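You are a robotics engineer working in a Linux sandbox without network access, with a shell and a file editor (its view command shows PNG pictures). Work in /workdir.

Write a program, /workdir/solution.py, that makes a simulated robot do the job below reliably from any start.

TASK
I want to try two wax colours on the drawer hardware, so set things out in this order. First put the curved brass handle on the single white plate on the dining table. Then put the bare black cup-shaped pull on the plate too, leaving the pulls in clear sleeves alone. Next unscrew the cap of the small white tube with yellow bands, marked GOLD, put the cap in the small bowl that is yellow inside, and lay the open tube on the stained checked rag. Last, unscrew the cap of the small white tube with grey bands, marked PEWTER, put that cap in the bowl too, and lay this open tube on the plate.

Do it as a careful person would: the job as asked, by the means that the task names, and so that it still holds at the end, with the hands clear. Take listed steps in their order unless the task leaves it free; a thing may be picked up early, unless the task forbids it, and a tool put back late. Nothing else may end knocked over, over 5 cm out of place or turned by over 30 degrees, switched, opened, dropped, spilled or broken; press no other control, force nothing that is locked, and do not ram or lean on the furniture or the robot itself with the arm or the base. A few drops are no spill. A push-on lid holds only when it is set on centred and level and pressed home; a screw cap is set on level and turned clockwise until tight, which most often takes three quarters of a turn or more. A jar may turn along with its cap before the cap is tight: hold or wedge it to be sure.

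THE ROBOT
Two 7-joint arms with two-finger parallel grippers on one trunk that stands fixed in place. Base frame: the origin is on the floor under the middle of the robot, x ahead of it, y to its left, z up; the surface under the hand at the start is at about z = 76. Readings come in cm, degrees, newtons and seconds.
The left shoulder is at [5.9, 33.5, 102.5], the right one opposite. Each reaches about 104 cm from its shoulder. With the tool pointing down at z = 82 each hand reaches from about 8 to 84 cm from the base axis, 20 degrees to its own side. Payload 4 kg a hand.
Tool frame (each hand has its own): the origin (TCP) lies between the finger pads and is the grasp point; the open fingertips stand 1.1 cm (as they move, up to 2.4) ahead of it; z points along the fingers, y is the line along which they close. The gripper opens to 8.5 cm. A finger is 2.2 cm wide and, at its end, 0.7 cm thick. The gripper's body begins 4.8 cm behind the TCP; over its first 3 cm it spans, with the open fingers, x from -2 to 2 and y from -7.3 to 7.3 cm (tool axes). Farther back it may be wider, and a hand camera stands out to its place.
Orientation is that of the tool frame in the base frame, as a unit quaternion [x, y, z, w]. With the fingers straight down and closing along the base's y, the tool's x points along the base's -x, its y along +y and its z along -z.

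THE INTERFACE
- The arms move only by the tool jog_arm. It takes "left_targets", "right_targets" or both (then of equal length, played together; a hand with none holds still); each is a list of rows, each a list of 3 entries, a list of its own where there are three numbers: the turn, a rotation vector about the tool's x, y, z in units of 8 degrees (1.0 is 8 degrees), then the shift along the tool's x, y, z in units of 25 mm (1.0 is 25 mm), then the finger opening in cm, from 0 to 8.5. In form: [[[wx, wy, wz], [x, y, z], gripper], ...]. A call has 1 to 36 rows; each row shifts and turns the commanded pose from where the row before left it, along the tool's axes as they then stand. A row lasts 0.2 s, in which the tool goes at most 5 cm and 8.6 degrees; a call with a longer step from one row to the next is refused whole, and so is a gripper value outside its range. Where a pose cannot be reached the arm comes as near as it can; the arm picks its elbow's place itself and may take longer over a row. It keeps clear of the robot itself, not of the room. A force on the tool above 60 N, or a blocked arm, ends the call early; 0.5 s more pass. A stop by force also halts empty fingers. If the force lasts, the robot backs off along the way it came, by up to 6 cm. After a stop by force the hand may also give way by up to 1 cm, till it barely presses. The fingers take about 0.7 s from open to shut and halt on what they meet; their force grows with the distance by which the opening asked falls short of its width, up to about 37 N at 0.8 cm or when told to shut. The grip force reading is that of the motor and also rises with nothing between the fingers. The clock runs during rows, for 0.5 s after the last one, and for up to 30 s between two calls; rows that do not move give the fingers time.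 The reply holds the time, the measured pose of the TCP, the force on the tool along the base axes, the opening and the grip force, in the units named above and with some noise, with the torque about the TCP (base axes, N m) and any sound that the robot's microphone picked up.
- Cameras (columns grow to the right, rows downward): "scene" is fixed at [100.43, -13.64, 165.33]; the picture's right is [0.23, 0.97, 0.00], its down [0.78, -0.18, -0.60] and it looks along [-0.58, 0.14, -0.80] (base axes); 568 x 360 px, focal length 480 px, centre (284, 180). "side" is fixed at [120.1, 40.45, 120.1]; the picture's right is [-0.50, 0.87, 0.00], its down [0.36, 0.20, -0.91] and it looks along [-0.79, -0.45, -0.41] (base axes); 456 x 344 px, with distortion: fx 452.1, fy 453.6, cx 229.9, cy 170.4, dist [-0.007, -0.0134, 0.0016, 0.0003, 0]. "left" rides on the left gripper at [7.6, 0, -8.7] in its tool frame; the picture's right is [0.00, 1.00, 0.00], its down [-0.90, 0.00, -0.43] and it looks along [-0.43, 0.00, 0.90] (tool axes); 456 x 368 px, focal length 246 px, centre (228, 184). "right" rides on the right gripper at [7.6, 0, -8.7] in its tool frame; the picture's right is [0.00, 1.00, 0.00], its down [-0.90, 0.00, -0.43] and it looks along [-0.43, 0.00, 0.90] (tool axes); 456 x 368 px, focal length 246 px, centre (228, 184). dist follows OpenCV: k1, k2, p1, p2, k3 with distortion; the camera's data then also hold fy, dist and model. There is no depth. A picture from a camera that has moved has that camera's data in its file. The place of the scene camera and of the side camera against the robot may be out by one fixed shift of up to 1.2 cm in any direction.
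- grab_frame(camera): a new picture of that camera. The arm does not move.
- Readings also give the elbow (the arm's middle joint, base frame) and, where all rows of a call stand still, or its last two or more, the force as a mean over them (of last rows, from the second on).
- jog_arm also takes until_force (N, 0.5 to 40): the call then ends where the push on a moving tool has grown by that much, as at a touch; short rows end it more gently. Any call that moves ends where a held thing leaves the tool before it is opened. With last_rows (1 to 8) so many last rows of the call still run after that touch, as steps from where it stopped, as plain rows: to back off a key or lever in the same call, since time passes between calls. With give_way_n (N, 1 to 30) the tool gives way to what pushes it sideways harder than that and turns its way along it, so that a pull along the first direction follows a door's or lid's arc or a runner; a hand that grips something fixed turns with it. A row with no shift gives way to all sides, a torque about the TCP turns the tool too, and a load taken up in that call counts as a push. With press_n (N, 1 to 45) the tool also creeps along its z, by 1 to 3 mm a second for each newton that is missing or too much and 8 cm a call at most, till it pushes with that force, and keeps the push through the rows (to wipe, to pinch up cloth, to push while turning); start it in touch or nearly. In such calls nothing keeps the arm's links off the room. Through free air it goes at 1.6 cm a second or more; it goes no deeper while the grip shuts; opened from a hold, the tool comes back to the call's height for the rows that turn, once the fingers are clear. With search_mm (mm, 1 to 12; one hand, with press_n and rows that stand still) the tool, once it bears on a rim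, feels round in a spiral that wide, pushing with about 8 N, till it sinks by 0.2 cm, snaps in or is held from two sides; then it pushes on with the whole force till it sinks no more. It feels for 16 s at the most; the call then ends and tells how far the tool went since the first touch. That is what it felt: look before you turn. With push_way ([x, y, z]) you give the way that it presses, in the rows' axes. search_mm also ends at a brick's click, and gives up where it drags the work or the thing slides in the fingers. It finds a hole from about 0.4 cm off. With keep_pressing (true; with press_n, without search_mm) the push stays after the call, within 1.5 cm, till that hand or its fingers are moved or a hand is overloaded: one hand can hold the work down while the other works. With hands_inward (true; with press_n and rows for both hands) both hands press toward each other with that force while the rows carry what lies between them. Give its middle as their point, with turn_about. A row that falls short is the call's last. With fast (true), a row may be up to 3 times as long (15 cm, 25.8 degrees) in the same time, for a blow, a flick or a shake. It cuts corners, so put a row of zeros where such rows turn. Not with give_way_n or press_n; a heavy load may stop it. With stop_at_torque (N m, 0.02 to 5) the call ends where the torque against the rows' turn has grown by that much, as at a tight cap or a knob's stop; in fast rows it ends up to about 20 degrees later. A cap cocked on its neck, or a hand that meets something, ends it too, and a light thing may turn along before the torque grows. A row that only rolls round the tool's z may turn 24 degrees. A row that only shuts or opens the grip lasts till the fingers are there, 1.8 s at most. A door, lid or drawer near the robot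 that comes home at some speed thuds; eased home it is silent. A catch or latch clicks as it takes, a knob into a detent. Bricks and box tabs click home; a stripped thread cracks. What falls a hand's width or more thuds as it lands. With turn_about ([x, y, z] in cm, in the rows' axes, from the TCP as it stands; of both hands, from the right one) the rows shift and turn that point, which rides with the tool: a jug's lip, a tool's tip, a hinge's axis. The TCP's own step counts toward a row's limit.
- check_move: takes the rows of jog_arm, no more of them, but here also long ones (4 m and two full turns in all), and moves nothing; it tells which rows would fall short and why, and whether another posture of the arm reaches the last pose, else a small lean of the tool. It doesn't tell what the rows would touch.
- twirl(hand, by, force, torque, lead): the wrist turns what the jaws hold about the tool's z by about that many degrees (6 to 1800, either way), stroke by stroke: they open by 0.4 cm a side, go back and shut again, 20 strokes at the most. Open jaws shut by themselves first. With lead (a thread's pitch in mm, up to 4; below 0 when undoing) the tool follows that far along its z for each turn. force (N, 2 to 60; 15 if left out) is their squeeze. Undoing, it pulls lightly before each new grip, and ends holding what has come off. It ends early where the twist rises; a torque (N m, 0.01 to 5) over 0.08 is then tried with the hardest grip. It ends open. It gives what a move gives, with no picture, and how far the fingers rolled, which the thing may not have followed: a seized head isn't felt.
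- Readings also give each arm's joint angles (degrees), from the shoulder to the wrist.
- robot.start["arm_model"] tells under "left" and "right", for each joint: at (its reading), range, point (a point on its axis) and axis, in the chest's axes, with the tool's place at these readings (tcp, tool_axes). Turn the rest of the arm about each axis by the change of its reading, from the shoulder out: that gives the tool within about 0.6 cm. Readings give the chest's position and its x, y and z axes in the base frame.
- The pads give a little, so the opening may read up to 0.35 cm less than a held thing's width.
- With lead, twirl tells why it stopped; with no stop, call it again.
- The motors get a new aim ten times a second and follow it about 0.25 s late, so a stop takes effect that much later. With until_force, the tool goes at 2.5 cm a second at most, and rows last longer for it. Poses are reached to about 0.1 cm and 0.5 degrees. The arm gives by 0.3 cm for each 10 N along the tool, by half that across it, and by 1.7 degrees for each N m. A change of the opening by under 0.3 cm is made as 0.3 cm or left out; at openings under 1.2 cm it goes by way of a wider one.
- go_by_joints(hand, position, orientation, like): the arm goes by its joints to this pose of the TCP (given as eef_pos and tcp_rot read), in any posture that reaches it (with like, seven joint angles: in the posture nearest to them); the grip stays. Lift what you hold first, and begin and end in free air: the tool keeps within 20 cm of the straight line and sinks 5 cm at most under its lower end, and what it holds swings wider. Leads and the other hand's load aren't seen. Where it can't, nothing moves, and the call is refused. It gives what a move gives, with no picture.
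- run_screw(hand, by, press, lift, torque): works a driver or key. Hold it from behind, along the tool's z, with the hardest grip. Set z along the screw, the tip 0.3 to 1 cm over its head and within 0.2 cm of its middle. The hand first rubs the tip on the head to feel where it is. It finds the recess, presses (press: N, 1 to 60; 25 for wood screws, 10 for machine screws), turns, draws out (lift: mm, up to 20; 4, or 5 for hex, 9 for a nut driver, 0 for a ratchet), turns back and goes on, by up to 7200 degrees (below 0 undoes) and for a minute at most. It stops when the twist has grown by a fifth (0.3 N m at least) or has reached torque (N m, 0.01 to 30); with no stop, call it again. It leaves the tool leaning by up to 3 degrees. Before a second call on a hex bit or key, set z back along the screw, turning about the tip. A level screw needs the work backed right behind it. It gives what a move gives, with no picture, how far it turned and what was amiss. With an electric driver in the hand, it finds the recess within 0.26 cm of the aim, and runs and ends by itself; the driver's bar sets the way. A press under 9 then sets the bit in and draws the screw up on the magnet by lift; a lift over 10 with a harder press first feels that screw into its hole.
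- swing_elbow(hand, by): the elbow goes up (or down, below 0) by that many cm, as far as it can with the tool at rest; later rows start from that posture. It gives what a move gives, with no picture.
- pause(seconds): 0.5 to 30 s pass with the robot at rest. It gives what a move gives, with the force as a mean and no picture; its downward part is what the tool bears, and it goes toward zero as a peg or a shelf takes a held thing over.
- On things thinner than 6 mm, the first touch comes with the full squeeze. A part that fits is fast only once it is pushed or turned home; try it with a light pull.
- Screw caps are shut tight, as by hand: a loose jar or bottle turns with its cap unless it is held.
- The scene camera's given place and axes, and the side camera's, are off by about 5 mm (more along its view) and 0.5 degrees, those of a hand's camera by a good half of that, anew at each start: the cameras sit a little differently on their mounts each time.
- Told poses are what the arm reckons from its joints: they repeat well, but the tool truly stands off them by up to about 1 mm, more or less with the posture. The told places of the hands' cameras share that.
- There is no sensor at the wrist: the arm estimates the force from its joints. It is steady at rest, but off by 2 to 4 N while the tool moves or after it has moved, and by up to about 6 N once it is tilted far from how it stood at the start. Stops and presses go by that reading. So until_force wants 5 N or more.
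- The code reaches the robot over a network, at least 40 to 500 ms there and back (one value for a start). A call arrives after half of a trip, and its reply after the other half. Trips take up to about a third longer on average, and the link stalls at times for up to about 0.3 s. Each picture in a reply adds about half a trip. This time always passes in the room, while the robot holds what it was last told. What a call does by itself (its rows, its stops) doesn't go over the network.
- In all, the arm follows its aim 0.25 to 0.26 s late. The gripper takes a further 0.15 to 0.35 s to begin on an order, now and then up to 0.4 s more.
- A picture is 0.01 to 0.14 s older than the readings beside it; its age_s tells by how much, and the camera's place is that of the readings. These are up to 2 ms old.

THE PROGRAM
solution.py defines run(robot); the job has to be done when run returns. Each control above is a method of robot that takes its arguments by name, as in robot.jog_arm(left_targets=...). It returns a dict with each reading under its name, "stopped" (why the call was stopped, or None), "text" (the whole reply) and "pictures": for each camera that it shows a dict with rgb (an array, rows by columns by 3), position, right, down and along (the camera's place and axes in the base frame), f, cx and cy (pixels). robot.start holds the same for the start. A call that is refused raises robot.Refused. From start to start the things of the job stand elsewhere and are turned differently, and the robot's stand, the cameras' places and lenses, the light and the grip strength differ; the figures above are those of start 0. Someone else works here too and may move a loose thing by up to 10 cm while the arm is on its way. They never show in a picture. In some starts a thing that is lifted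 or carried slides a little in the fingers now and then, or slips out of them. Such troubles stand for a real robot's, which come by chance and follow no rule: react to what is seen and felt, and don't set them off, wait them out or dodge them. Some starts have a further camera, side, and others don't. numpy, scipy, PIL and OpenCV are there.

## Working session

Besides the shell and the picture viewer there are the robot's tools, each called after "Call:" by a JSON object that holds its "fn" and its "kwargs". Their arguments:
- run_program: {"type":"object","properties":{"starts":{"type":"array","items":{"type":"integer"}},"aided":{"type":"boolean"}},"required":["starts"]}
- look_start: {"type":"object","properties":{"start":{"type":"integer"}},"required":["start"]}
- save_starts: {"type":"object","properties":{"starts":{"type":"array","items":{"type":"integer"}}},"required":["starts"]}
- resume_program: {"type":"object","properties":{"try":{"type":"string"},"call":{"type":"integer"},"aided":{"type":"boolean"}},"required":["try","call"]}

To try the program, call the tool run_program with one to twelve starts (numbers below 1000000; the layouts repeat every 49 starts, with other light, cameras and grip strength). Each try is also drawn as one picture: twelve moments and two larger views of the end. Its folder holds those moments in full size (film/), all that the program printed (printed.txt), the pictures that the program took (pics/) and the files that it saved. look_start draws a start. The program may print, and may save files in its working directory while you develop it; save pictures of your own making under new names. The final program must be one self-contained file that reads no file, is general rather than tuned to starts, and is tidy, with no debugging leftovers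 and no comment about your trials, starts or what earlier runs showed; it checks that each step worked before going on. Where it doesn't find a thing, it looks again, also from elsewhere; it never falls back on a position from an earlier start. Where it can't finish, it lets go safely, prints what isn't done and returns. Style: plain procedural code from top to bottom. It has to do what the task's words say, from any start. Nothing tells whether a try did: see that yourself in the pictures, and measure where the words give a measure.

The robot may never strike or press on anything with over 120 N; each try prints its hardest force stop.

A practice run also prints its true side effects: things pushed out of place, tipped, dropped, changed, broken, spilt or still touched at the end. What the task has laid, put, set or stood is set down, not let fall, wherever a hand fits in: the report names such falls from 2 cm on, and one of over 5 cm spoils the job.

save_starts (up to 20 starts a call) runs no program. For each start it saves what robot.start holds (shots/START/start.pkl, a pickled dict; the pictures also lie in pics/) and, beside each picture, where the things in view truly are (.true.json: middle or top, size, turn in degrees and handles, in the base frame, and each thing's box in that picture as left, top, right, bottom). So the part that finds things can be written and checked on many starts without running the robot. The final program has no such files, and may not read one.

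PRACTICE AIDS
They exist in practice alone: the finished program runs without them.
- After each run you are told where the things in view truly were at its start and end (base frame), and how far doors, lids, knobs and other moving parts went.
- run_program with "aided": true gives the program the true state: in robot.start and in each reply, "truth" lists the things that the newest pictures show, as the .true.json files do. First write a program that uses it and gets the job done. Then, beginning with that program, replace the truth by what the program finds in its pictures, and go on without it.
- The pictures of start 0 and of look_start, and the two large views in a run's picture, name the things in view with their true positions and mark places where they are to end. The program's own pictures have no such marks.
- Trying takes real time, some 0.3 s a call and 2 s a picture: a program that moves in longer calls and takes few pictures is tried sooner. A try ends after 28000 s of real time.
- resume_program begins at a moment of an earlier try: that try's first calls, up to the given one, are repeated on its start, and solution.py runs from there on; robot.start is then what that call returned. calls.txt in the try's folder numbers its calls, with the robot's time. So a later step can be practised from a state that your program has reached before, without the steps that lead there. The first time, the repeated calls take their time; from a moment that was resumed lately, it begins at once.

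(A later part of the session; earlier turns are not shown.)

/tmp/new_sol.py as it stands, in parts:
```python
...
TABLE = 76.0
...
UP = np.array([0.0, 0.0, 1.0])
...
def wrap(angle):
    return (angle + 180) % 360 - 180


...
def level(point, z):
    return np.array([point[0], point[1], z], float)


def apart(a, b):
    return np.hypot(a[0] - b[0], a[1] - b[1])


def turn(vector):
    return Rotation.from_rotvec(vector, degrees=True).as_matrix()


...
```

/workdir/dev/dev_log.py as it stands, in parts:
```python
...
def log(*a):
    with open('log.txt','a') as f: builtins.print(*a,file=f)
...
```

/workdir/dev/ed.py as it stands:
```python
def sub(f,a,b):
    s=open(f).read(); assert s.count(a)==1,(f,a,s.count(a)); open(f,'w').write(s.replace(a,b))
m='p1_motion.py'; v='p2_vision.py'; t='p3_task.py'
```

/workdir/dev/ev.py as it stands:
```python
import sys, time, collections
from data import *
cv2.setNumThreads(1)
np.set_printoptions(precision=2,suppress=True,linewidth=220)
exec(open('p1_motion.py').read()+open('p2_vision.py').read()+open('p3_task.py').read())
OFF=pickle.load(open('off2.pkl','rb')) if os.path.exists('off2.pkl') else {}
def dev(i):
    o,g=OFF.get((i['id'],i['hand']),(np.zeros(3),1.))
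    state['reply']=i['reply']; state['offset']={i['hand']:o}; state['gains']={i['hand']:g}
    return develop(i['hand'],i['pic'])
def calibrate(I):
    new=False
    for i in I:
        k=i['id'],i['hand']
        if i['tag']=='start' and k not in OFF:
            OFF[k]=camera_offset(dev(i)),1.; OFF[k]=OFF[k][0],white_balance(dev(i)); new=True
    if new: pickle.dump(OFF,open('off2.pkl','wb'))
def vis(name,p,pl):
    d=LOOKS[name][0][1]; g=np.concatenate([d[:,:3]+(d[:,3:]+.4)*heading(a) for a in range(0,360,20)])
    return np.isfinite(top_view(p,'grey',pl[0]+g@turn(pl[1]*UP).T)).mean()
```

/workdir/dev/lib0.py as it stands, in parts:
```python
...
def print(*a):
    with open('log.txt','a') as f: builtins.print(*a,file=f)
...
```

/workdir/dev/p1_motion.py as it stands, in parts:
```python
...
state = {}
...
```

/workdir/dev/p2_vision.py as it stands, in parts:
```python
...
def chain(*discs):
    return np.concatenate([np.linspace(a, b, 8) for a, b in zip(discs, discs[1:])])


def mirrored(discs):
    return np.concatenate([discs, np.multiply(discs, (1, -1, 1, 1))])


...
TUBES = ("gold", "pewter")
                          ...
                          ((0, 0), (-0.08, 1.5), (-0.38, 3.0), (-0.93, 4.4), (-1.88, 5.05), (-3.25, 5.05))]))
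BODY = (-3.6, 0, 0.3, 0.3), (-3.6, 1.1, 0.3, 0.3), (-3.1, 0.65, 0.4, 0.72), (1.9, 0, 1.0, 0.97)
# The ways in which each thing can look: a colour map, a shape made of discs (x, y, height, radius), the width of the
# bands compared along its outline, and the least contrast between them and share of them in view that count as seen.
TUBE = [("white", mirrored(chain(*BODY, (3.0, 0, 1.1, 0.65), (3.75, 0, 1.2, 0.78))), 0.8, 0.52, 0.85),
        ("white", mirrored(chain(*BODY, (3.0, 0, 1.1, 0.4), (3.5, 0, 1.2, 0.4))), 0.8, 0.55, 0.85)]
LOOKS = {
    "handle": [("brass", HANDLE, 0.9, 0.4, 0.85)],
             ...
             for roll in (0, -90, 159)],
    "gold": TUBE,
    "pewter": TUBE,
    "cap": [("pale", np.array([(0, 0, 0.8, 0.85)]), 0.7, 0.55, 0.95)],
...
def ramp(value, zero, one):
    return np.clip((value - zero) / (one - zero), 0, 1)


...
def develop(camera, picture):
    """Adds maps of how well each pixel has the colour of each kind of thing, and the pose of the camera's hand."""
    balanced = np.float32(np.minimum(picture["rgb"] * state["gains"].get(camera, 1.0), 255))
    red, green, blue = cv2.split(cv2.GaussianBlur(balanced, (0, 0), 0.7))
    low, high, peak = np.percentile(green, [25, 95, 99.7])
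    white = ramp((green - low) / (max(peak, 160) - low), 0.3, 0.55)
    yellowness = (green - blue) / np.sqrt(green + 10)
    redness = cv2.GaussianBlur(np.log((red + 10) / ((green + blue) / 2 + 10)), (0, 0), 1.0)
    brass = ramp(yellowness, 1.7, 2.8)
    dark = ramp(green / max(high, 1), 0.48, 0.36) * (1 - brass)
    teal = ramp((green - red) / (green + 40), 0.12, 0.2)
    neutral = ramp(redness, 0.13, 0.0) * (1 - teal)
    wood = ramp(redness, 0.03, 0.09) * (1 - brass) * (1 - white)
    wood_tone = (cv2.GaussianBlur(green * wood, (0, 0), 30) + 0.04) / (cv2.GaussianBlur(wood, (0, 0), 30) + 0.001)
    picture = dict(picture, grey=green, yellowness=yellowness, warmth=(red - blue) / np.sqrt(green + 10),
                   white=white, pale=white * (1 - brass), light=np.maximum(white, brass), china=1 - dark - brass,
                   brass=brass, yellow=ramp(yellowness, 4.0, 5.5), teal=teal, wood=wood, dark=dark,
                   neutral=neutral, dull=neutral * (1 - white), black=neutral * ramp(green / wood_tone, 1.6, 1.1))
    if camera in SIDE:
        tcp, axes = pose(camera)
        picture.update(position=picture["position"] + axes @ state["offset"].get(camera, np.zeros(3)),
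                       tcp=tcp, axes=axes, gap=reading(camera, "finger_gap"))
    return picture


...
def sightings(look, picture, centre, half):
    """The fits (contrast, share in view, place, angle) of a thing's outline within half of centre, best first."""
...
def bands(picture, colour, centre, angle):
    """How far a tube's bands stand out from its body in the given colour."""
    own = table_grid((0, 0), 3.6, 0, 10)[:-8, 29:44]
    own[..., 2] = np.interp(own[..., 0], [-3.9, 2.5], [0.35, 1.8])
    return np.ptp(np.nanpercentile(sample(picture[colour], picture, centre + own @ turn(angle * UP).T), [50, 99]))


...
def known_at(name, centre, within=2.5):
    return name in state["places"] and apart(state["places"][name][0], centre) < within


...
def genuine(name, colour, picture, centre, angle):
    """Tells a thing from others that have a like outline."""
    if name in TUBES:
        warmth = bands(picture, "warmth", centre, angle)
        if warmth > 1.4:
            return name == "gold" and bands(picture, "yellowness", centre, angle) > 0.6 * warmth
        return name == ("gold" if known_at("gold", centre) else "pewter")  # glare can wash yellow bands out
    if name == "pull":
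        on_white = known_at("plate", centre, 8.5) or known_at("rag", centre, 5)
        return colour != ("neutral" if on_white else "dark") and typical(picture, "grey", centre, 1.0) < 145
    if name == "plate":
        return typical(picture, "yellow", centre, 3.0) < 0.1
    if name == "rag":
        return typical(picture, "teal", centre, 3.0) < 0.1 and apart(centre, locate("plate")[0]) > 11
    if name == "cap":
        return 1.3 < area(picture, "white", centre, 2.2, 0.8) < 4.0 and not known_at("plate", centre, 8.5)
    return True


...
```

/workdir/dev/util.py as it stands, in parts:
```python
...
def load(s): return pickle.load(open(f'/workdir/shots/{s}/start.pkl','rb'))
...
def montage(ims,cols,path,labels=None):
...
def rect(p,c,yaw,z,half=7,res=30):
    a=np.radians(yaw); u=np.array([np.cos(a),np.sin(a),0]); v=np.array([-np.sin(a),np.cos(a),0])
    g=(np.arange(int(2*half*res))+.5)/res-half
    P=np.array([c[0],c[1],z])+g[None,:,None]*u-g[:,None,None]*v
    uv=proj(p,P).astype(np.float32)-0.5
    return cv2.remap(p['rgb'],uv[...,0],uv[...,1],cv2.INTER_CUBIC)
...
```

```bash
cd /workdir/dev; ls ../runs/043_start257/*.pkl | head -20 | xargs -n1 basename | tr '\n' ' '; grep -A4 'PIC.*pickup' ../runs/043_start257/log.txt | cut -c1-200; cat show2.py; cat util.py; python - <<'E'
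from util import *
import glob,pickle
ims=[];lab=[]
for s in (257,197):
    fs=sorted(glob.glob(f'../runs/043_start{s}/p*_left.pkl'))
    k=[i for i,f in enumerate(fs) if 'pickup' in f][-1]
    for f in fs[k:k+3]:
        ims.append(pickle.load(open(f,'rb'))['pic']['rgb']); lab.append(f[-30:])
montage(ims,3,'/workdir/view/a.png',lab)
E
```

```text
p05_start_left.pkl p06_start_right.pkl p07_search-plate_scene.pkl p08_search-plate_right.pkl p09_search-bowl_scene.pkl p10_search-bowl_right.pkl p11_pickup-gold_left.pkl p12_unscrew-gold_left.pkl p13_drawcap_left.pkl p14_carryto-bowl_right.pkl p15_putcapinbowl_right.pkl p16_carryto-rag_left.pkl p17_pickup-gold_left.pkl p18_search-gold_scene.pkl p19_search-gold_left.pkl p20_search-gold_left.pkl p21_search-gold_left.pkl p22_search-gold_right.pkl p23_search-gold_right.pkl p24_search-gold_right.pkl PIC 11 pickup-gold left
SIGHTINGS white 0.85/1.00@46.9,-8.7,22 0.76/0.38@46.1,-18.8,34 0.07/0.72@33.5,-5.8,20
BANDS warmth 8.4
BANDS yellowness 7.2
SIGHTINGS white 0.72/1.00@46.9,-8.7,20 0.67/0.46@47.1,-18.1,32 0.11/0.80@33.8,-5.7,22
--
PIC 17 pickup-gold left
SIGHTINGS white 0.28/1.00@40.7,21.8,326 0.14/1.00@46.0,21.4,316 0.13/0.92@45.1,26.6,336
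SIGHTINGS white 0.29/1.00@40.7,21.8,328 0.27/1.00@51.6,21.3,254 0.14/1.00@48.4,20.2,168
SEE gold None true ([40.7, 22.2, 76.7], -123.0, 85)
PIC 18 search-gold scene
import sys
from util import *
fs=[f for pat in sys.argv[2:] for f in sorted(glob.glob(f'/workdir/runs/{sys.argv[1]}*/*{pat}*.pkl'))][:40]
ims=[pickle.load(open(f,'rb'))['pic']['rgb'] for f in fs]
if len(fs)>12: ims=[cv2.resize(i,(304,245),interpolation=cv2.INTER_AREA) for i in ims]
montage(ims,min(len(fs),6 if len(fs)>12 else 4),'/workdir/view/a.png',[f.split('/')[-2][9:]+' '+os.path.basename(f)[:-4] for f in fs])
import pickle, json, numpy as np, cv2, glob, os
def load(s): return pickle.load(open(f'/workdir/shots/{s}/start.pkl','rb'))
def truth(s,cam='scene'): return json.load(open(f'/workdir/shots/{s}/pics/000_{cam}.true.json'))['things']
def T(s,name,cam='scene'): return [t for t in truth(s,cam) if t['name']==name]
def montage(ims,cols,path,labels=None):
    h=max(i.shape[0] for i in ims); w=max(i.shape[1] for i in ims)
    rows=(len(ims)+cols-1)//cols
    M=np.zeros((rows*h,cols*w,3),np.uint8)
    for k,i in enumerate(ims):
        if i.ndim==2: i=np.dstack([i]*3)
        i=np.ascontiguousarray(i).copy()
        if labels: cv2.putText(i,str(labels[k]),(3,14),0,0.5,(255,255,0),1)
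        M[k//cols*h:k//cols*h+i.shape[0],k%cols*w:k%cols*w+i.shape[1]]=i
    cv2.imwrite(path,M[...,::-1])
def proj(p,P):
    d=np.asarray(P,float)-p['position']; z=d@p['along']
    return np.stack([p['cx']+p['f']*(d@p['right'])/z, p['cy']+p.get('fy',p['f'])*(d@p['down'])/z],-1)
def rect(p,c,yaw,z,half=7,res=30):
    a=np.radians(yaw); u=np.array([np.cos(a),np.sin(a),0]); v=np.array([-np.sin(a),np.cos(a),0])
    g=(np.arange(int(2*half*res))+.5)/res-half
    P=np.array([c[0],c[1],z])+g[None,:,None]*u-g[:,None,None]*v
    uv=proj(p,P).astype(np.float32)-0.5
    return cv2.remap(p['rgb'],uv[...,0],uv[...,1],cv2.INTER_CUBIC)
def grid(im,half=7,res=30):
    o=im.copy()
    for k in range(int(2*half)+1):
        c=(255,0,0) if k==half else (0,255,0)
        cv2.line(o,(k*res,0),(k*res,9999),c,1); cv2.line(o,(0,k*res),(9999,k*res),c,1)
    return cv2.addWeighted(o,.3,im,.7,0)
```

View /workdir/view/a.png

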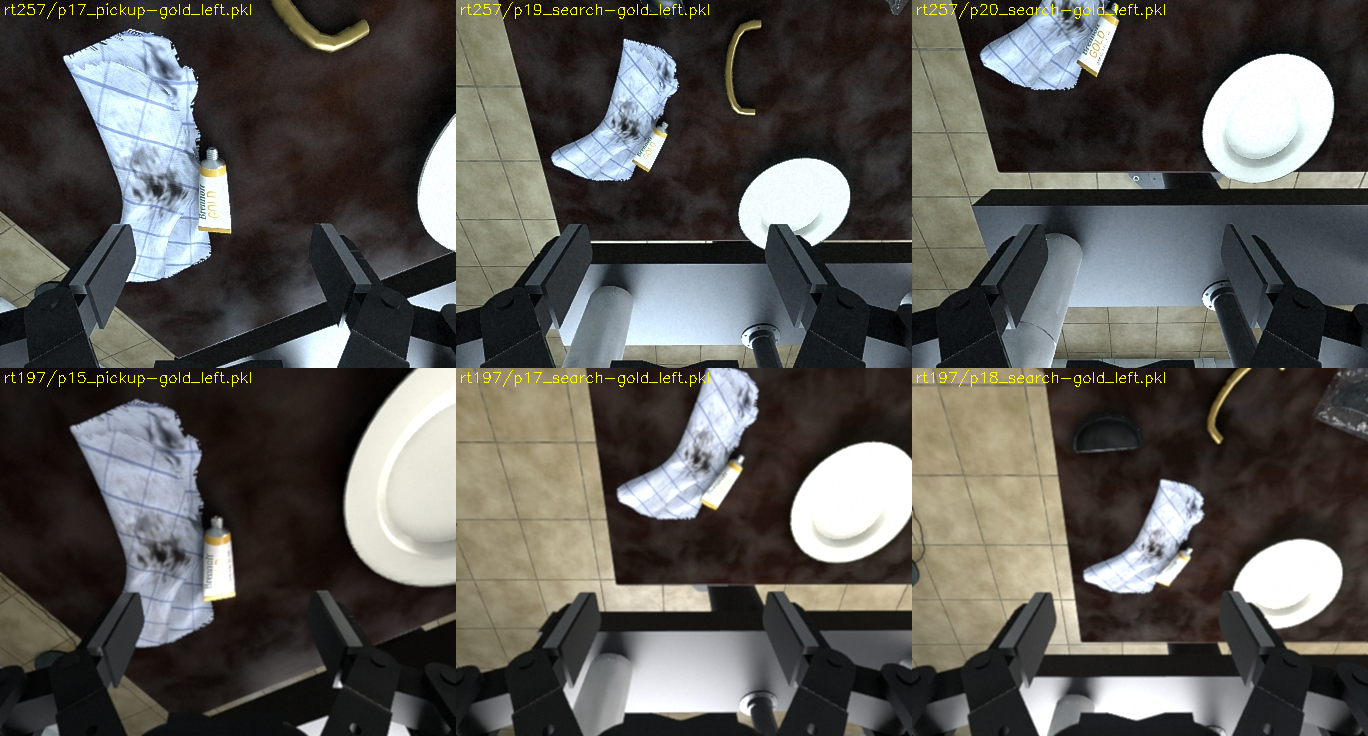

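```bash
cd /workdir/dev; cat ev20.py | head -40; cat > ev21.py <<'E'
from util import *
exec(open('p1_motion.py').read()+open('p2_vision.py').read())
import re
def setup(d):
    L=open(d+'/log.txt').read()
    num=lambda s:np.array([float(x) for x in s.split()])
    o=re.findall(r'CAMERA_OFFSET \[(.*?)\]',L); g=re.findall(r'WHITE_BALANCE \[(.*?)\]',L)
    if len(g)<2: return False
    state.update(offset=dict(left=num(o[0]),right=num(o[1])),gains=dict(left=num(g[0]),right=num(g[1])),places={})
    return True
def pic(f):
    if not setup(os.path.dirname(f)): return None,None
    d=pickle.load(open(f,'rb')); state['reply']=d['reply']
    return develop(d['cam'],d['pic']),{t['name']:t for t in d['reply'].get('truth',[])}
if __name__=='__main__':
    ims=[];lab=[];acc=[]
    for f in sorted(glob.glob('../runs/03[046]*/*laytube-gold*.pkl'))+['../runs/043_start257/p17_pickup-gold_left.pkl','../runs/043_start197/p15_pickup-gold_left.pkl']:
        p,t=pic(f)
        if p is None or 'gold wax tube' not in t: continue
        t=t['gold wax tube']
        r=rect(p,t['centre'],t['yaw']-90,77.0,5,16)
        w=rect(dict(p,rgb=np.dstack([np.uint8(np.clip(128+25*p['warmth'],0,255))]*3)),t['centre'],t['yaw']-90,77.0,5,16)
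        ims.append(np.vstack([r[40:120],w[40:120]])); lab.append(f.split('/')[-2][9:])
    montage(ims,9,'/workdir/view/a.png',lab)
E
python ev21.py
```

```text
from ev import *
from multiprocessing import Pool
I=items(shots=False); calibrate(I)
def tilt(i):
    t=[t for t in i['things'] if t['name']=='cup pull']; return t[0]['tilt'] if t and t[0]['centre'][2]<77.2 else 99
I=[i for i in I if i['tag'] in('pickup-pull',) and tilt(i)<5 and (i['id'],i['hand']) in OFF]
seen=set(); J=[]
for i in I:
    k=i['id'][4:]
    if k not in seen: seen.add(k); J.append(i)
def one(k):
    i=J[k]; p=dev(i); pl=tplace(i['things'],'pull'); out=[]
    for n,look in enumerate(LOOKS['pull'][:3]):
        S=[s for s in sightings(look,p,pl[0],4) if apart(s[2],pl[0])<2.5][:1]
        out+=[S[0][0],(S[0][2]-pl[0])@heading(pl[1]),abs(wrap(S[0][3]-pl[1]))] if S else [0,0,0]
    return out
R=np.array(Pool(2).map(one,range(len(J)))); print(len(R))
print(np.percentile(R,[0,10,50,90,100],axis=0)); print(np.percentile(R[:,0]-R[:,6],[0,10,50,90,100])); print(R[R[:,6]>R[:,0]][:12])
```

View /workdir/view/a.png

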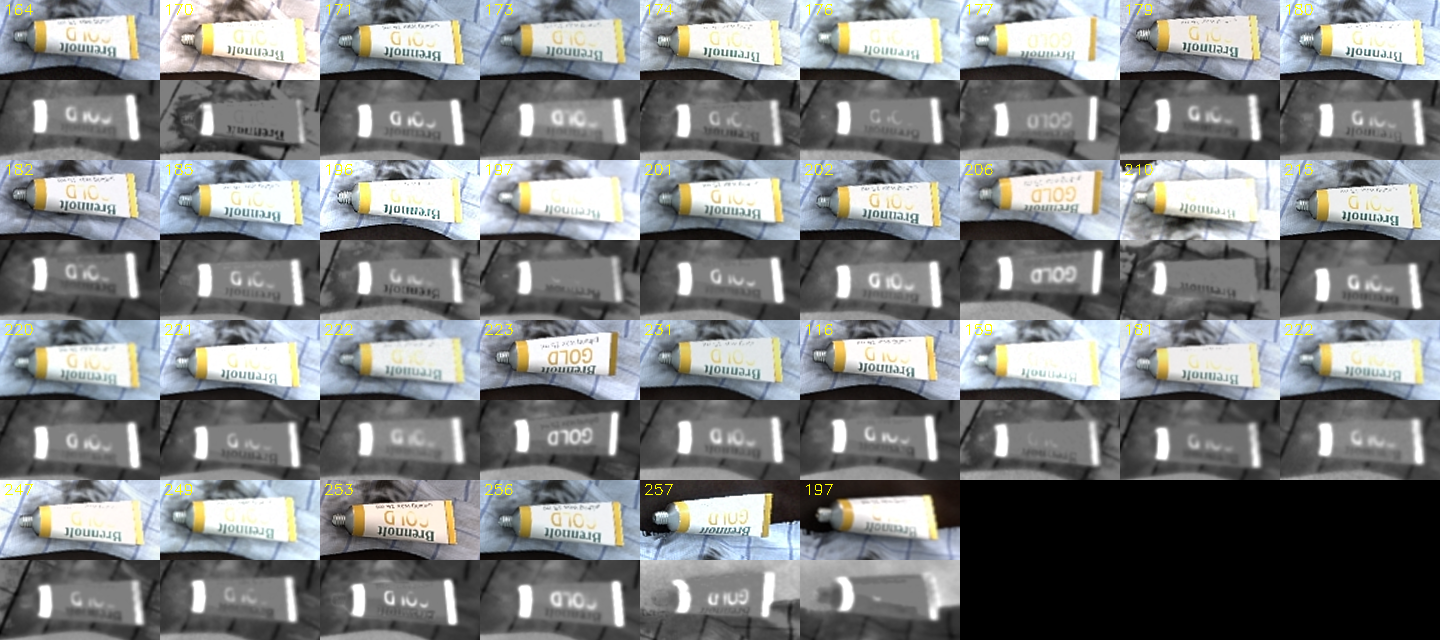

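```bash
cd /workdir/dev; cat > ev22.py <<'E'
from ev21 import *
from multiprocessing import Pool
import random
cv2.setNumThreads(1)
BANDS = mirrored(np.concatenate([chain((-3.65, 0, 0.4, 0.28), (-3.65, 1.12, 0.4, 0.28)),
                                 chain((1.95, 0, 1.65, 0.36), (1.95, 0.45, 1.45, 0.36), (1.95, 0.62, 1.0, 0.36))]))
look=("brass",BANDS,0.8,0.4,0.85)
fs=[f for f in sorted(glob.glob('../runs/03[046]*/p*t.pkl')+glob.glob('../runs/043*/p*t.pkl')) if any(k in f for k in('laytube','search','putcap','putonplate','pickup-gold','pickup-pewter'))]
def one(f):
    p,t=pic(f)
    if p is None: return []
    g=t.get('gold wax tube'); c=p['position']+p['along']*(TABLE-p['position'][2])/p['along'][2]
    S=sightings(look,p,c,30 if 'search' in f else 14); out=[]; hit=False
    for s in S:
        if s[1]<0.85: continue
        if g and apart(s[2],g['centre'])<3:
            if hit: continue
            d=turn(-(g['yaw']-90)*UP)@level(s[2]-g['centre'],0); hit=True
            out.append((f,1,s[0],d[0],d[1],wrap(s[3]-g['yaw']+90)))
        else: out.append((f,0,s[0],*s[2][:2],s[3]))
    if g and not hit and ('-gold' in f and 'search' not in f): out.append((f,1,0,0,0,0))
    return out
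if __name__=='__main__':
    print(len(fs)); R=sum(Pool(2).map(one,fs),[])
    np.set_printoptions(precision=2,suppress=True)
    for tag in('laytube-gold','pickup-gold','search'):
        A=np.array([r[2:] for r in R if r[1] and tag in r[0]]); print(tag,len(A)); print(np.percentile(A,[0,5,20,50,80,95,100],axis=0).T)
    for r in sorted([r for r in R if not r[1]],key=lambda r:-r[2])[:10]: print(r[0][8:],np.array(r[2:]))
    for r in R:
        if r[1] and '043' in r[0]: print('+',r[0][8:],np.array(r[2:]))
E
time python ev22.py
```

```text
498
laytube-gold 31
[[ 0.    0.22  0.48  0.53  0.56  0.59  0.61]
 [ 0.    1.12  1.29  1.44  1.55  1.62  1.68]
 [-0.61 -0.48 -0.38 -0.19  0.04  0.31  0.61]
 [-4.   -4.   -3.    0.    1.    2.    2.  ]]
pickup-gold 39
[[   0.      0.      0.09    0.37    0.57    0.65    0.68]
 [  -1.78   -1.43   -0.06    0.      0.23    0.37    1.24]
 [  -0.42   -0.4    -0.28   -0.      0.06    0.2     0.37]
 [-180.   -178.1     0.      2.      2.      4.      8.  ]]
search 56
[[  -0.11   -0.05   -0.      0.14    0.38    0.7     0.72]
 [  -2.72   -1.75   -0.88   -0.17    0.75    1.45    1.63]
 [  -1.18   -1.05   -0.68    0.12    0.72    0.95    1.22]
 [-180.   -178.25 -168.      0.     18.    178.    179.  ]]
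043_start197/p31_search-gold_right.pkl [  0.45  70.57   5.38 120.  ]
043_start197/p20_search-gold_right.pkl [  0.41  67.98   7.03 336.  ]
030_start174/p08_search-plate_right.pkl [  0.41  65.82   2.26 304.  ]
034_start222/p10_search-handle_right.pkl [  0.39  74.61  -6.31 300.  ]
043_start257/p28_search-gold_left.pkl [  0.39  52.16  11.06 152.  ]
043_start257/p34_search-gold_right.pkl [ 0.38 90.73  6.66 38.  ]
030_start181/p76_search-pull_right.pkl [  0.38  22.13 -61.27 312.  ]
030_start177/p08_search-handle_right.pkl [ 0.37 85.09 -7.61 68.  ]
034_start201/p10_search-rag_left.pkl [ 0.37 65.24  9.46 -4.  ]
030_start181/p40_search-pull_left.pkl [  0.36  95.91  25.67 208.  ]
+ 043_start197/p09_pickup-gold_left.pkl [0.57 0.02 0.07 0.  ]
+ 043_start197/p15_pickup-gold_left.pkl [   0.48   -0.04    0.3  -180.  ]
+ 043_start197/p17_search-gold_left.pkl [0.46 1.45 0.4  0.  ]
+ 043_start197/p18_search-gold_left.pkl [ 0.22  1.63  0.32 -4.  ]
+ 043_start197/p20_search-gold_right.pkl [0.44 1.44 0.34 2.  ]
+ 043_start197/p24_search-gold_right.pkl [  0.05   0.15   0.79 178.  ]
+ 043_start197/p33_search-gold_left.pkl [  0.23   0.03   0.3  178.  ]
+ 043_start197/p34_search-gold_left.pkl [   0.     -0.34    0.35 -178.  ]
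+ 043_start197/p35_search-gold_left.pkl [  0.03   0.16   0.58 174.  ]
+ 043_start257/p08_search-plate_right.pkl [  -0.05   -2.48   -0.33 -174.  ]
+ 043_start257/p11_pickup-gold_left.pkl [ 0.38  0.26 -0.27  2.  ]
+ 043_start257/p17_pickup-gold_left.pkl [   0.62   -0.37    0.19 -179.  ]
+ 043_start257/p19_search-gold_left.pkl [0.65 1.24 0.37 5.  ]
+ 043_start257/p20_search-gold_left.pkl [ 0.38  1.21  0.13 -1.  ]
+ 043_start257/p21_search-gold_left.pkl [  0.33  -0.26   0.12 179.  ]
+ 043_start257/p25_search-gold_right.pkl [0.14 1.53 0.43 9.  ]
+ 043_start257/p35_search-gold_left.pkl [0.63 1.28 0.75 7.  ]
+ 043_start257/p36_search-gold_left.pkl [   0.28   -0.16    0.44 -179.  ]
+ 043_start257/p37_search-gold_left.pkl [  0.42  -0.33   0.23 179.  ]
+ 043_start257/p39_search-gold_right.pkl [ 0.3   1.45  1.22 23.  ]
+ 043_start257/p41_search-gold_right.pkl [ 0.25  1.24  1.2  19.  ]
real	1m2.414s
user	1m58.794s
sys	0m2.734s
```

```bash
cd /workdir/dev; cat > ev23.py <<'E'
from ev21 import *
from multiprocessing import Pool
import sys
cv2.setNumThreads(1)
A0,A1=map(float,sys.argv[1:3])
look=("ivory",)+TUBE[1][1:]
fs=[f for f in sorted(glob.glob('../runs/03[046]*/p*t.pkl')+glob.glob('../runs/043*/p*t.pkl')) if any(k in f for k in('laytube','search','putcap','carryto-rag','putonplate','pickup-gold'))]
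def one(f):
    p,t=pic(f)
    if p is None: return []
    p['ivory']=p['light']*ramp(p['warmth'],A0,A1)
    g=t.get('gold wax tube'); w=t.get('pewter wax tube'); c=p['position']+p['along']*(TABLE-p['position'][2])/p['along'][2]
    if g and g['centre'][2]>78: g=None
    S=sightings(look,p,c,30 if 'search' in f else 14); out=[]; hit=False
    for s in S:
        if s[1]<0.85 or not 26<s[2][0]<91: continue
        if w and apart(s[2],w['centre'])<3: continue
        if g and apart(s[2],g['centre'])<3:
            if hit: continue
            a=g['yaw']-90
            if abs(wrap(a))>90: a+=180
            d=turn(-a*UP)@level(s[2]-g['centre'],0); hit=True
            out.append((f,1,s[0],d[0],d[1],wrap(s[3]-a)))
        else: out.append((f,0,s[0],*s[2][:2],s[3],bands(p,'warmth',*s[2:]),bands(p,'yellowness',*s[2:])))
    if g and not hit and ('-gold' in f and 'search' not in f): out.append((f,1,0,0,0,0))
    return out
if __name__=='__main__':
    print(len(fs)); R=sum(Pool(2).map(one,fs),[])
    np.set_printoptions(precision=2,suppress=True)
    for tag in('laytube-gold','pickup-gold','search'):
        A=np.array([r[2:] for r in R if r[1] and tag in r[0]]); print(tag,len(A)); print(np.percentile(A,[0,5,10,20,50,80,95,100],axis=0).T)
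    for r in sorted([r for r in R if not r[1]],key=lambda r:-r[2])[:10]: print(r[0][8:],np.array(r[2:]))
    for r in R:
        if r[1] and '043' in r[0] and r[2]>0.3: print('+',r[0][8:],np.array(r[2:]))
E
time python ev23.py -1.1 -0.4
```

```text
488
laytube-gold 31
[[ 0.34  0.38  0.42  0.48  0.56  0.64  0.7   0.73]
 [-0.42 -0.39 -0.36 -0.3  -0.19 -0.04  0.04  0.12]
 [-0.58 -0.43 -0.31 -0.22 -0.05  0.06  0.25  0.31]
 [-4.   -3.   -3.   -2.   -2.   -1.    0.    0.  ]]
pickup-gold 39
[[ 0.29  0.45  0.54  0.57  0.62  0.65  0.66  0.7 ]
 [-0.27 -0.22 -0.19 -0.14  0.06  0.25  0.33  0.36]
 [-0.38 -0.3  -0.28 -0.22 -0.03  0.15  0.19  0.38]
 [-2.    0.    0.    0.    0.    2.    2.    4.  ]]
search 74
[[   0.25    0.33    0.35    0.39    0.53    0.62    0.69    0.73]
 [  -1.33   -0.9    -0.39   -0.24    0.2     1.71    2.13    2.26]
 [  -0.67   -0.46   -0.4    -0.24   -0.07    0.12    0.22    0.28]
 [-178.   -176.   -175.4  -159.8     0.      2.      2.35    8.  ]]
030_start174/p23_laytube-gold_left.pkl [ 0.59 28.23 23.1  80.    0.42  0.43]
030_start174/p23_laytube-gold_left.pkl [ 0.53 28.23 19.9  82.    0.25  0.21]
030_start181/p55_search-pull_right.pkl [  0.46  46.98  17.57 214.     0.11   0.  ]
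030_start177/p29_search-bowl_left.pkl [  0.45  43.86  23.11 100.     0.91   0.07]
030_start181/p72_search-pull_right.pkl [  0.44  88.37   1.16 244.     1.27   1.64]
043_start197/p25_search-gold_left.pkl [  0.41  43.68  23.07 102.     1.51   0.  ]
034_start196/p30_laytube-pewter_left.pkl [  0.41  47.49  22.58 228.     0.12   0.11]
030_start177/p39_laytube-gold_left.pkl [  0.41  44.38  22.91 310.     0.15   0.08]
043_start197/p45_search-gold_right.pkl [  0.41  65.12 -50.53  84.     0.3    0.25]
034_start210/p08_search-handle_right.pkl [  0.4   68.55 -33.3  136.     0.61   0.3 ]
+ 043_start197/p09_pickup-gold_left.pkl [ 0.57 -0.18 -0.17  0.  ]
+ 043_start197/p15_pickup-gold_left.pkl [ 0.46 -0.27 -0.37 -2.  ]
+ 043_start197/p17_search-gold_left.pkl [ 0.47 -0.38 -0.25 -2.  ]
+ 043_start197/p18_search-gold_left.pkl [ 0.42 -0.2  -0.19 -2.  ]
+ 043_start197/p20_search-gold_right.pkl [ 0.64 -0.14 -0.4  -2.  ]
+ 043_start197/p24_search-gold_right.pkl [ 0.55 -0.39 -0.58 -2.  ]
+ 043_start197/p25_search-gold_left.pkl [ 0.48 -0.12 -0.23 -4.  ]
+ 043_start197/p33_search-gold_left.pkl [ 0.48 -0.25 -0.31 -2.  ]
+ 043_start197/p34_search-gold_left.pkl [ 0.46 -0.07 -0.24 -2.  ]
+ 043_start197/p35_search-gold_left.pkl [ 0.62 -0.26 -0.41 -2.  ]
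+ 043_start257/p08_search-plate_right.pkl [0.52 2.12 0.02 0.  ]
+ 043_start257/p11_pickup-gold_left.pkl [ 0.7   0.29 -0.17  2.  ]
+ 043_start257/p17_pickup-gold_left.pkl [ 0.68  0.06 -0.27  1.  ]
+ 043_start257/p19_search-gold_left.pkl [ 0.7   0.04 -0.14  1.  ]
+ 043_start257/p20_search-gold_left.pkl [ 0.72  0.01 -0.17  1.  ]
+ 043_start257/p21_search-gold_left.pkl [ 0.55  0.12 -0.09  3.  ]
+ 043_start257/p25_search-gold_right.pkl [   0.73   -0.94   -0.41 -163.  ]
+ 043_start257/p28_search-gold_left.pkl [ 0.53  0.34 -0.06  3.  ]
+ 043_start257/p35_search-gold_left.pkl [ 0.68  0.09 -0.46  1.  ]
+ 043_start257/p36_search-gold_left.pkl [ 0.69 -0.06 -0.46  1.  ]
+ 043_start257/p37_search-gold_left.pkl [ 0.56  0.08 -0.39  1.  ]
+ 043_start257/p39_search-gold_right.pkl [   0.6    -1.33   -0.67 -161.  ]
+ 043_start257/p41_search-gold_right.pkl [   0.64   -0.9    -0.63 -159.  ]
real	1m36.051s
user	3m1.498s
sys	0m2.793s
```

```bash
cd /workdir/dev; python - <<'E'
from ed import *
sub(v,'''TUBE = [("white", mirrored(chain(*BODY, (3.0, 0, 1.1, 0.65), (3.75, 0, 1.2, 0.78))), 0.8, 0.52, 0.85),
        ("white", mirrored(chain(*BODY, (3.0, 0, 1.1, 0.4), (3.5, 0, 1.2, 0.4))), 0.8, 0.55, 0.85)]
''','''TUBE = [("white", CAPPED, 0.8, 0.52, 0.85), ("white", UNCAPPED, 0.8, 0.55, 0.85)]
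''')
sub(v,'''(1.9, 0, 1.0, 0.97)
''','''(1.9, 0, 1.0, 0.97)
CAPPED = mirrored(chain(*BODY, (3.0, 0, 1.1, 0.65), (3.75, 0, 1.2, 0.78)))
UNCAPPED = mirrored(chain(*BODY, (3.0, 0, 1.1, 0.4), (3.5, 0, 1.2, 0.4)))
''')
sub(v,'''    "gold": TUBE,
''','''    "gold": TUBE + [("ivory", UNCAPPED, 0.8, 0.36, 0.85)],
''')
sub(v,'''    picture = dict(picture, grey=green, yellowness=yellowness, warmth=(red - blue) / np.sqrt(green + 10),
                   white=white, pale=white * (1 - brass), light=np.maximum(white, brass), china=1 - dark - brass,
''','''    light = np.maximum(white, brass)
    picture = dict(picture, grey=green, yellowness=yellowness, warmth=warmth, ivory=light * ramp(warmth, -1.1, -0.4),
                   white=white, pale=white * (1 - brass), light=light, china=1 - dark - brass,
''')
sub(v,'''    yellowness = (green - blue) / np.sqrt(green + 10)
''','''    yellowness = (green - blue) / np.sqrt(green + 10)
    warmth = (red - blue) / np.sqrt(green + 10)
''')
sub(v,'''    if name in TUBES:
        warmth = bands''','''    if colour == "ivory":  # sets the gold tube off from the bluish white rag
        return known_at("rag", centre, 13) and bands(picture, "yellowness", centre, angle) > 2.0
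    if name in TUBES:
        warmth = bands''')
E
cat p1_motion.py p2_vision.py p3_task.py dev_log.py t_ragtube.py > ../solution.py; python -m py_compile ../solution.py; awk 'length>120' p?_{motion,vision,task}.py 2>/dev/null
```

```text
(no output)
```

Call:
{"fn": "run_program", "kwargs": {"starts": [257,197], "aided": true}}

```text
start 257: the program ran to its end; ended at 387 s after 189 calls; force stops 0; side effects: none; picture: runs/044_start257/film.png
truly, at the start (base frame, cm): curved brass handle middle [50.2, 10.6, 76.5], turned 3.0 degrees; tea plate middle [30.6, 0.7, 77.0], turned -175.0 degrees; cup pull middle [59.5, 21.7, 77.1], turned 32.0 degrees; gold wax tube middle [46.6, -8.6, 76.7], turned 110.0 degrees; small bowl middle [34.9, -44.2, 78.3], turned -88.0 degrees; checked rag middle [42.9, 28.0, 76.3], its own corners [[37.8, 36.7, 76.8], [35.5, 26.0, 76.3], [52.8, 20.3, 76.1], [53.7, 24.9, 76.6]], 100% lying open; pewter wax tube middle [45.3, -19.0, 76.7], turned 120.0 degrees; tube cap middle [48.5, -17.1, 77.2], turned 120.0 degrees; pull sleeve middle [61.9, -19.3, 77.0], its own corners [[65.4, -11.6, 76.8], [56.2, -12.8, 76.4], [59.2, -27.1, 77.0], [67.3, -25.7, 77.0]], 92% lying open; wrapped cup pull middle [62.2, -20.4, 77.2], turned 100.0 degrees; tube cap middle [50.1, -7.3, 77.2], turned 110.0 degrees; empty sleeve middle [56.0, -37.8, 76.1], its own corners [[52.7, -46.2, 76.2], [61.9, -44.5, 76.3], [59.2, -29.8, 76.1], [50.2, -31.4, 76.3]], 100% lying open; pull sleeve middle [62.7, -1.8, 77.0], its own corners [[55.8, -6.7, 76.9], [64.4, -10.3, 76.4], [69.0, 3.6, 77.0], [61.2, 6.4, 77.0]], 93% lying open; wrapped cup pull middle [63.0, -0.7, 77.2], turned -110.0 degrees; machine screw middle [75.2, 14.5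, 76.4], turned 37.0 degrees; machine screw middle [75.8, 14.2, 76.4], turned -142.0 degrees
truly, at the end (base frame, cm): curved brass handle middle [50.2, 10.6, 76.5], turned 3.0 degrees; tea plate middle [30.6, 0.7, 77.0], turned -175.0 degrees; cup pull middle [59.5, 21.7, 77.1], turned 32.0 degrees; gold wax tube middle [40.6, 28.8, 76.9], turned -135.0 degrees; small bowl middle [34.9, -44.2, 78.3], turned -88.0 degrees; checked rag middle [42.9, 28.0, 76.3], its own corners [[37.8, 36.6, 76.8], [35.4, 26.0, 76.3], [52.8, 20.3, 76.1], [53.7, 24.9, 76.6]], 100% lying open; pewter wax tube middle [45.3, -19.0, 76.7], turned 120.0 degrees; tube cap middle [34.2, -44.8, 77.4], turned -136.0 degrees; empty sleeve middle [56.0, -37.8, 76.1], its own corners [[52.7, -46.2, 76.2], [61.9, -44.5, 76.3], [59.2, -29.8, 76.1], [50.2, -31.4, 76.3]], 100% lying open; tube cap middle [48.5, -17.1, 77.2], turned 120.0 degrees; wrapped cup pull middle [62.2, -20.4, 77.2], turned 100.0 degrees; pull sleeve middle [61.9, -19.3, 77.0], its own corners [[65.4, -11.6, 76.8], [56.2, -12.8, 76.4], [59.2, -27.1, 77.0], [67.3, -25.7, 77.0]], 92% lying open; pull sleeve middle [73.2, -35.0, 77.0], its own corners [[65.3, -32.2, 76.8], [67.3, -41.4, 76.4], [81.3, -37.1, 77.0], [79.2, -29.2, 77.1]], 92% lying open; wrapped cup pull middle [74.3, -34.7, 77.2], turned -165.0 degrees; machine screw middle [69.7, -53.1, 76.3], turned -20.0 degrees; machine screw middle [69.8, -56.4, 76.3], turned 8.0 degrees
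z78.74 g2.24 f6.6 rag [[42.9, 28.0, 76.3]] |
 z78.76 g2.24 f4.3 rag [[42.9, 28.0, 76.3]] |
 z78.85 g2.24 f7.5 rag [[42.9, 28.0, 76.3]] |
 z78.79 g2.24 f4.6 rag [[43.0, 28.0, 76.3]] |
 z78.79 g2.27 f5.3 rag [[43.0, 28.0, 76.3]] |
 z78.84 g2.27 f4.9 rag [[43.0, 28.0, 76.3]] |

start 197: the program ran to its end; ended at 488 s after 244 calls; force stops 0; side effects: rag was pushed out of place; picture: runs/044_start197/film.png
truly, at the start (base frame, cm): curved brass handle middle [68.9, 6.0, 76.5], turned -39.0 degrees; tea plate middle [41.9, -6.0, 77.0], turned 180.0 degrees; cup pull middle [64.7, 22.1, 77.1], turned -86.0 degrees; gold wax tube middle [51.6, -18.6, 76.7], turned 110.0 degrees; small bowl middle [44.3, -55.0, 78.3], turned 37.0 degrees; checked rag middle [47.9, 18.0, 76.3], its own corners [[42.8, 26.7, 76.8], [40.5, 16.0, 76.3], [57.7, 10.3, 76.1], [58.7, 14.9, 76.6]], 100% lying open; pewter wax tube middle [50.3, -29.0, 76.7], turned 120.0 degrees; tube cap middle [53.5, -27.1, 77.2], turned 120.0 degrees; tube cap middle [55.1, -17.3, 77.2], turned 110.0 degrees; pull sleeve middle [66.9, -29.3, 77.0], its own corners [[70.4, -21.6, 76.8], [61.2, -22.8, 76.4], [64.2, -37.1, 77.0], [72.3, -35.7, 77.0]], 92% lying open; wrapped cup pull middle [67.2, -30.4, 77.2], turned 100.0 degrees; pull sleeve middle [67.6, -11.8, 77.0], its own corners [[60.8, -16.7, 76.9], [69.4, -20.3, 76.4], [74.0, -6.4, 77.0], [66.2, -3.6, 77.0]], 93% lying open; wrapped cup pull middle [68.0, -10.7, 77.2], turned -110.0 degrees; empty sleeve middle [61.0, -47.8, 76.1], its own corners [[57.7, -56.2, 76.2], [66.9, -54.5, 76.3], [64.2, -39.8, 76.1], [55.2, -41.4, 76.3]], 100% lying open; machine screw middle [80.2, 4.5, 76.4], turned 37.0 degrees; machine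 screw middle [80.8, 4.2, 76.4], turned -142.0 degrees
truly, at the end (base frame, cm): curved brass handle middle [68.9, 6.0, 76.5], turned -39.0 degrees; tea plate middle [41.9, -6.0, 77.0], turned 180.0 degrees; cup pull middle [64.7, 22.1, 77.1], turned -86.0 degrees; gold wax tube middle [44.0, 13.1, 76.9], turned -97.0 degrees; small bowl middle [44.3, -55.0, 78.3], turned 37.0 degrees; checked rag middle [43.8, 15.1, 76.3], its own corners [[36.0, 21.4, 77.0], [37.4, 10.6, 76.2], [55.6, 11.1, 76.1], [55.0, 15.7, 76.9]], 100% lying open; pewter wax tube middle [50.3, -29.0, 76.7], turned 120.0 degrees; tube cap middle [53.5, -27.1, 77.2], turned 120.0 degrees; tube cap middle [43.4, -55.6, 77.4], turned -148.0 degrees; empty sleeve middle [61.0, -47.8, 76.1], its own corners [[57.7, -56.2, 76.2], [66.9, -54.5, 76.3], [64.2, -39.8, 76.1], [55.2, -41.4, 76.3]], 100% lying open; pull sleeve middle [66.9, -29.3, 77.0], its own corners [[70.4, -21.6, 76.8], [61.2, -22.8, 76.4], [64.2, -37.1, 77.0], [72.3, -35.7, 77.0]], 92% lying open; wrapped cup pull middle [67.2, -30.4, 77.2], turned 100.0 degrees; pull sleeve middle [67.6, -11.8, 77.0], its own corners [[60.8, -16.7, 76.9], [69.4, -20.3, 76.4], [74.0, -6.4, 77.0], [66.2, -3.6, 77.0]], 93% lying open; wrapped cup pull middle [68.0, -10.7, 77.2], turned -110.0 degrees; pull sleeve middle [78.2, -45.0, 77.0], its own corners [[70.3, -42.2, 76.8], [72.3, -51.4, 76.4], [86.3, -47.1, 77.0], [84.2, -39.2, 77.1]], 92% lying open
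z78.80 g2.32 f4.4 z78.62 g2.35 f5.6 z78.55 g2.32 f6.8 rag [[47.5, 17.1, 76.3]] |
 z78.74 g2.27 f4.3 rag [[47.5, 17.1, 76.3]] |
 z78.70 g2.32 f7.8 rag [[47.5, 17.1, 76.3]] |
 z78.87 g2.24 f4.0 z78.62 g2.35 f4.7 z78.57 g2.35 f5.0 rag [[47.1, 16.5, 76.3]] |
 z78.88 g2.24 f5.7 z78.63 g2.27 f5.1 rag [[47.1, 16.5, 76.3]] |
 z78.87 g2.27 f4.3 z78.63 g2.35 f6.0 rag [[43.9, 15.0, 76.6]] |
```

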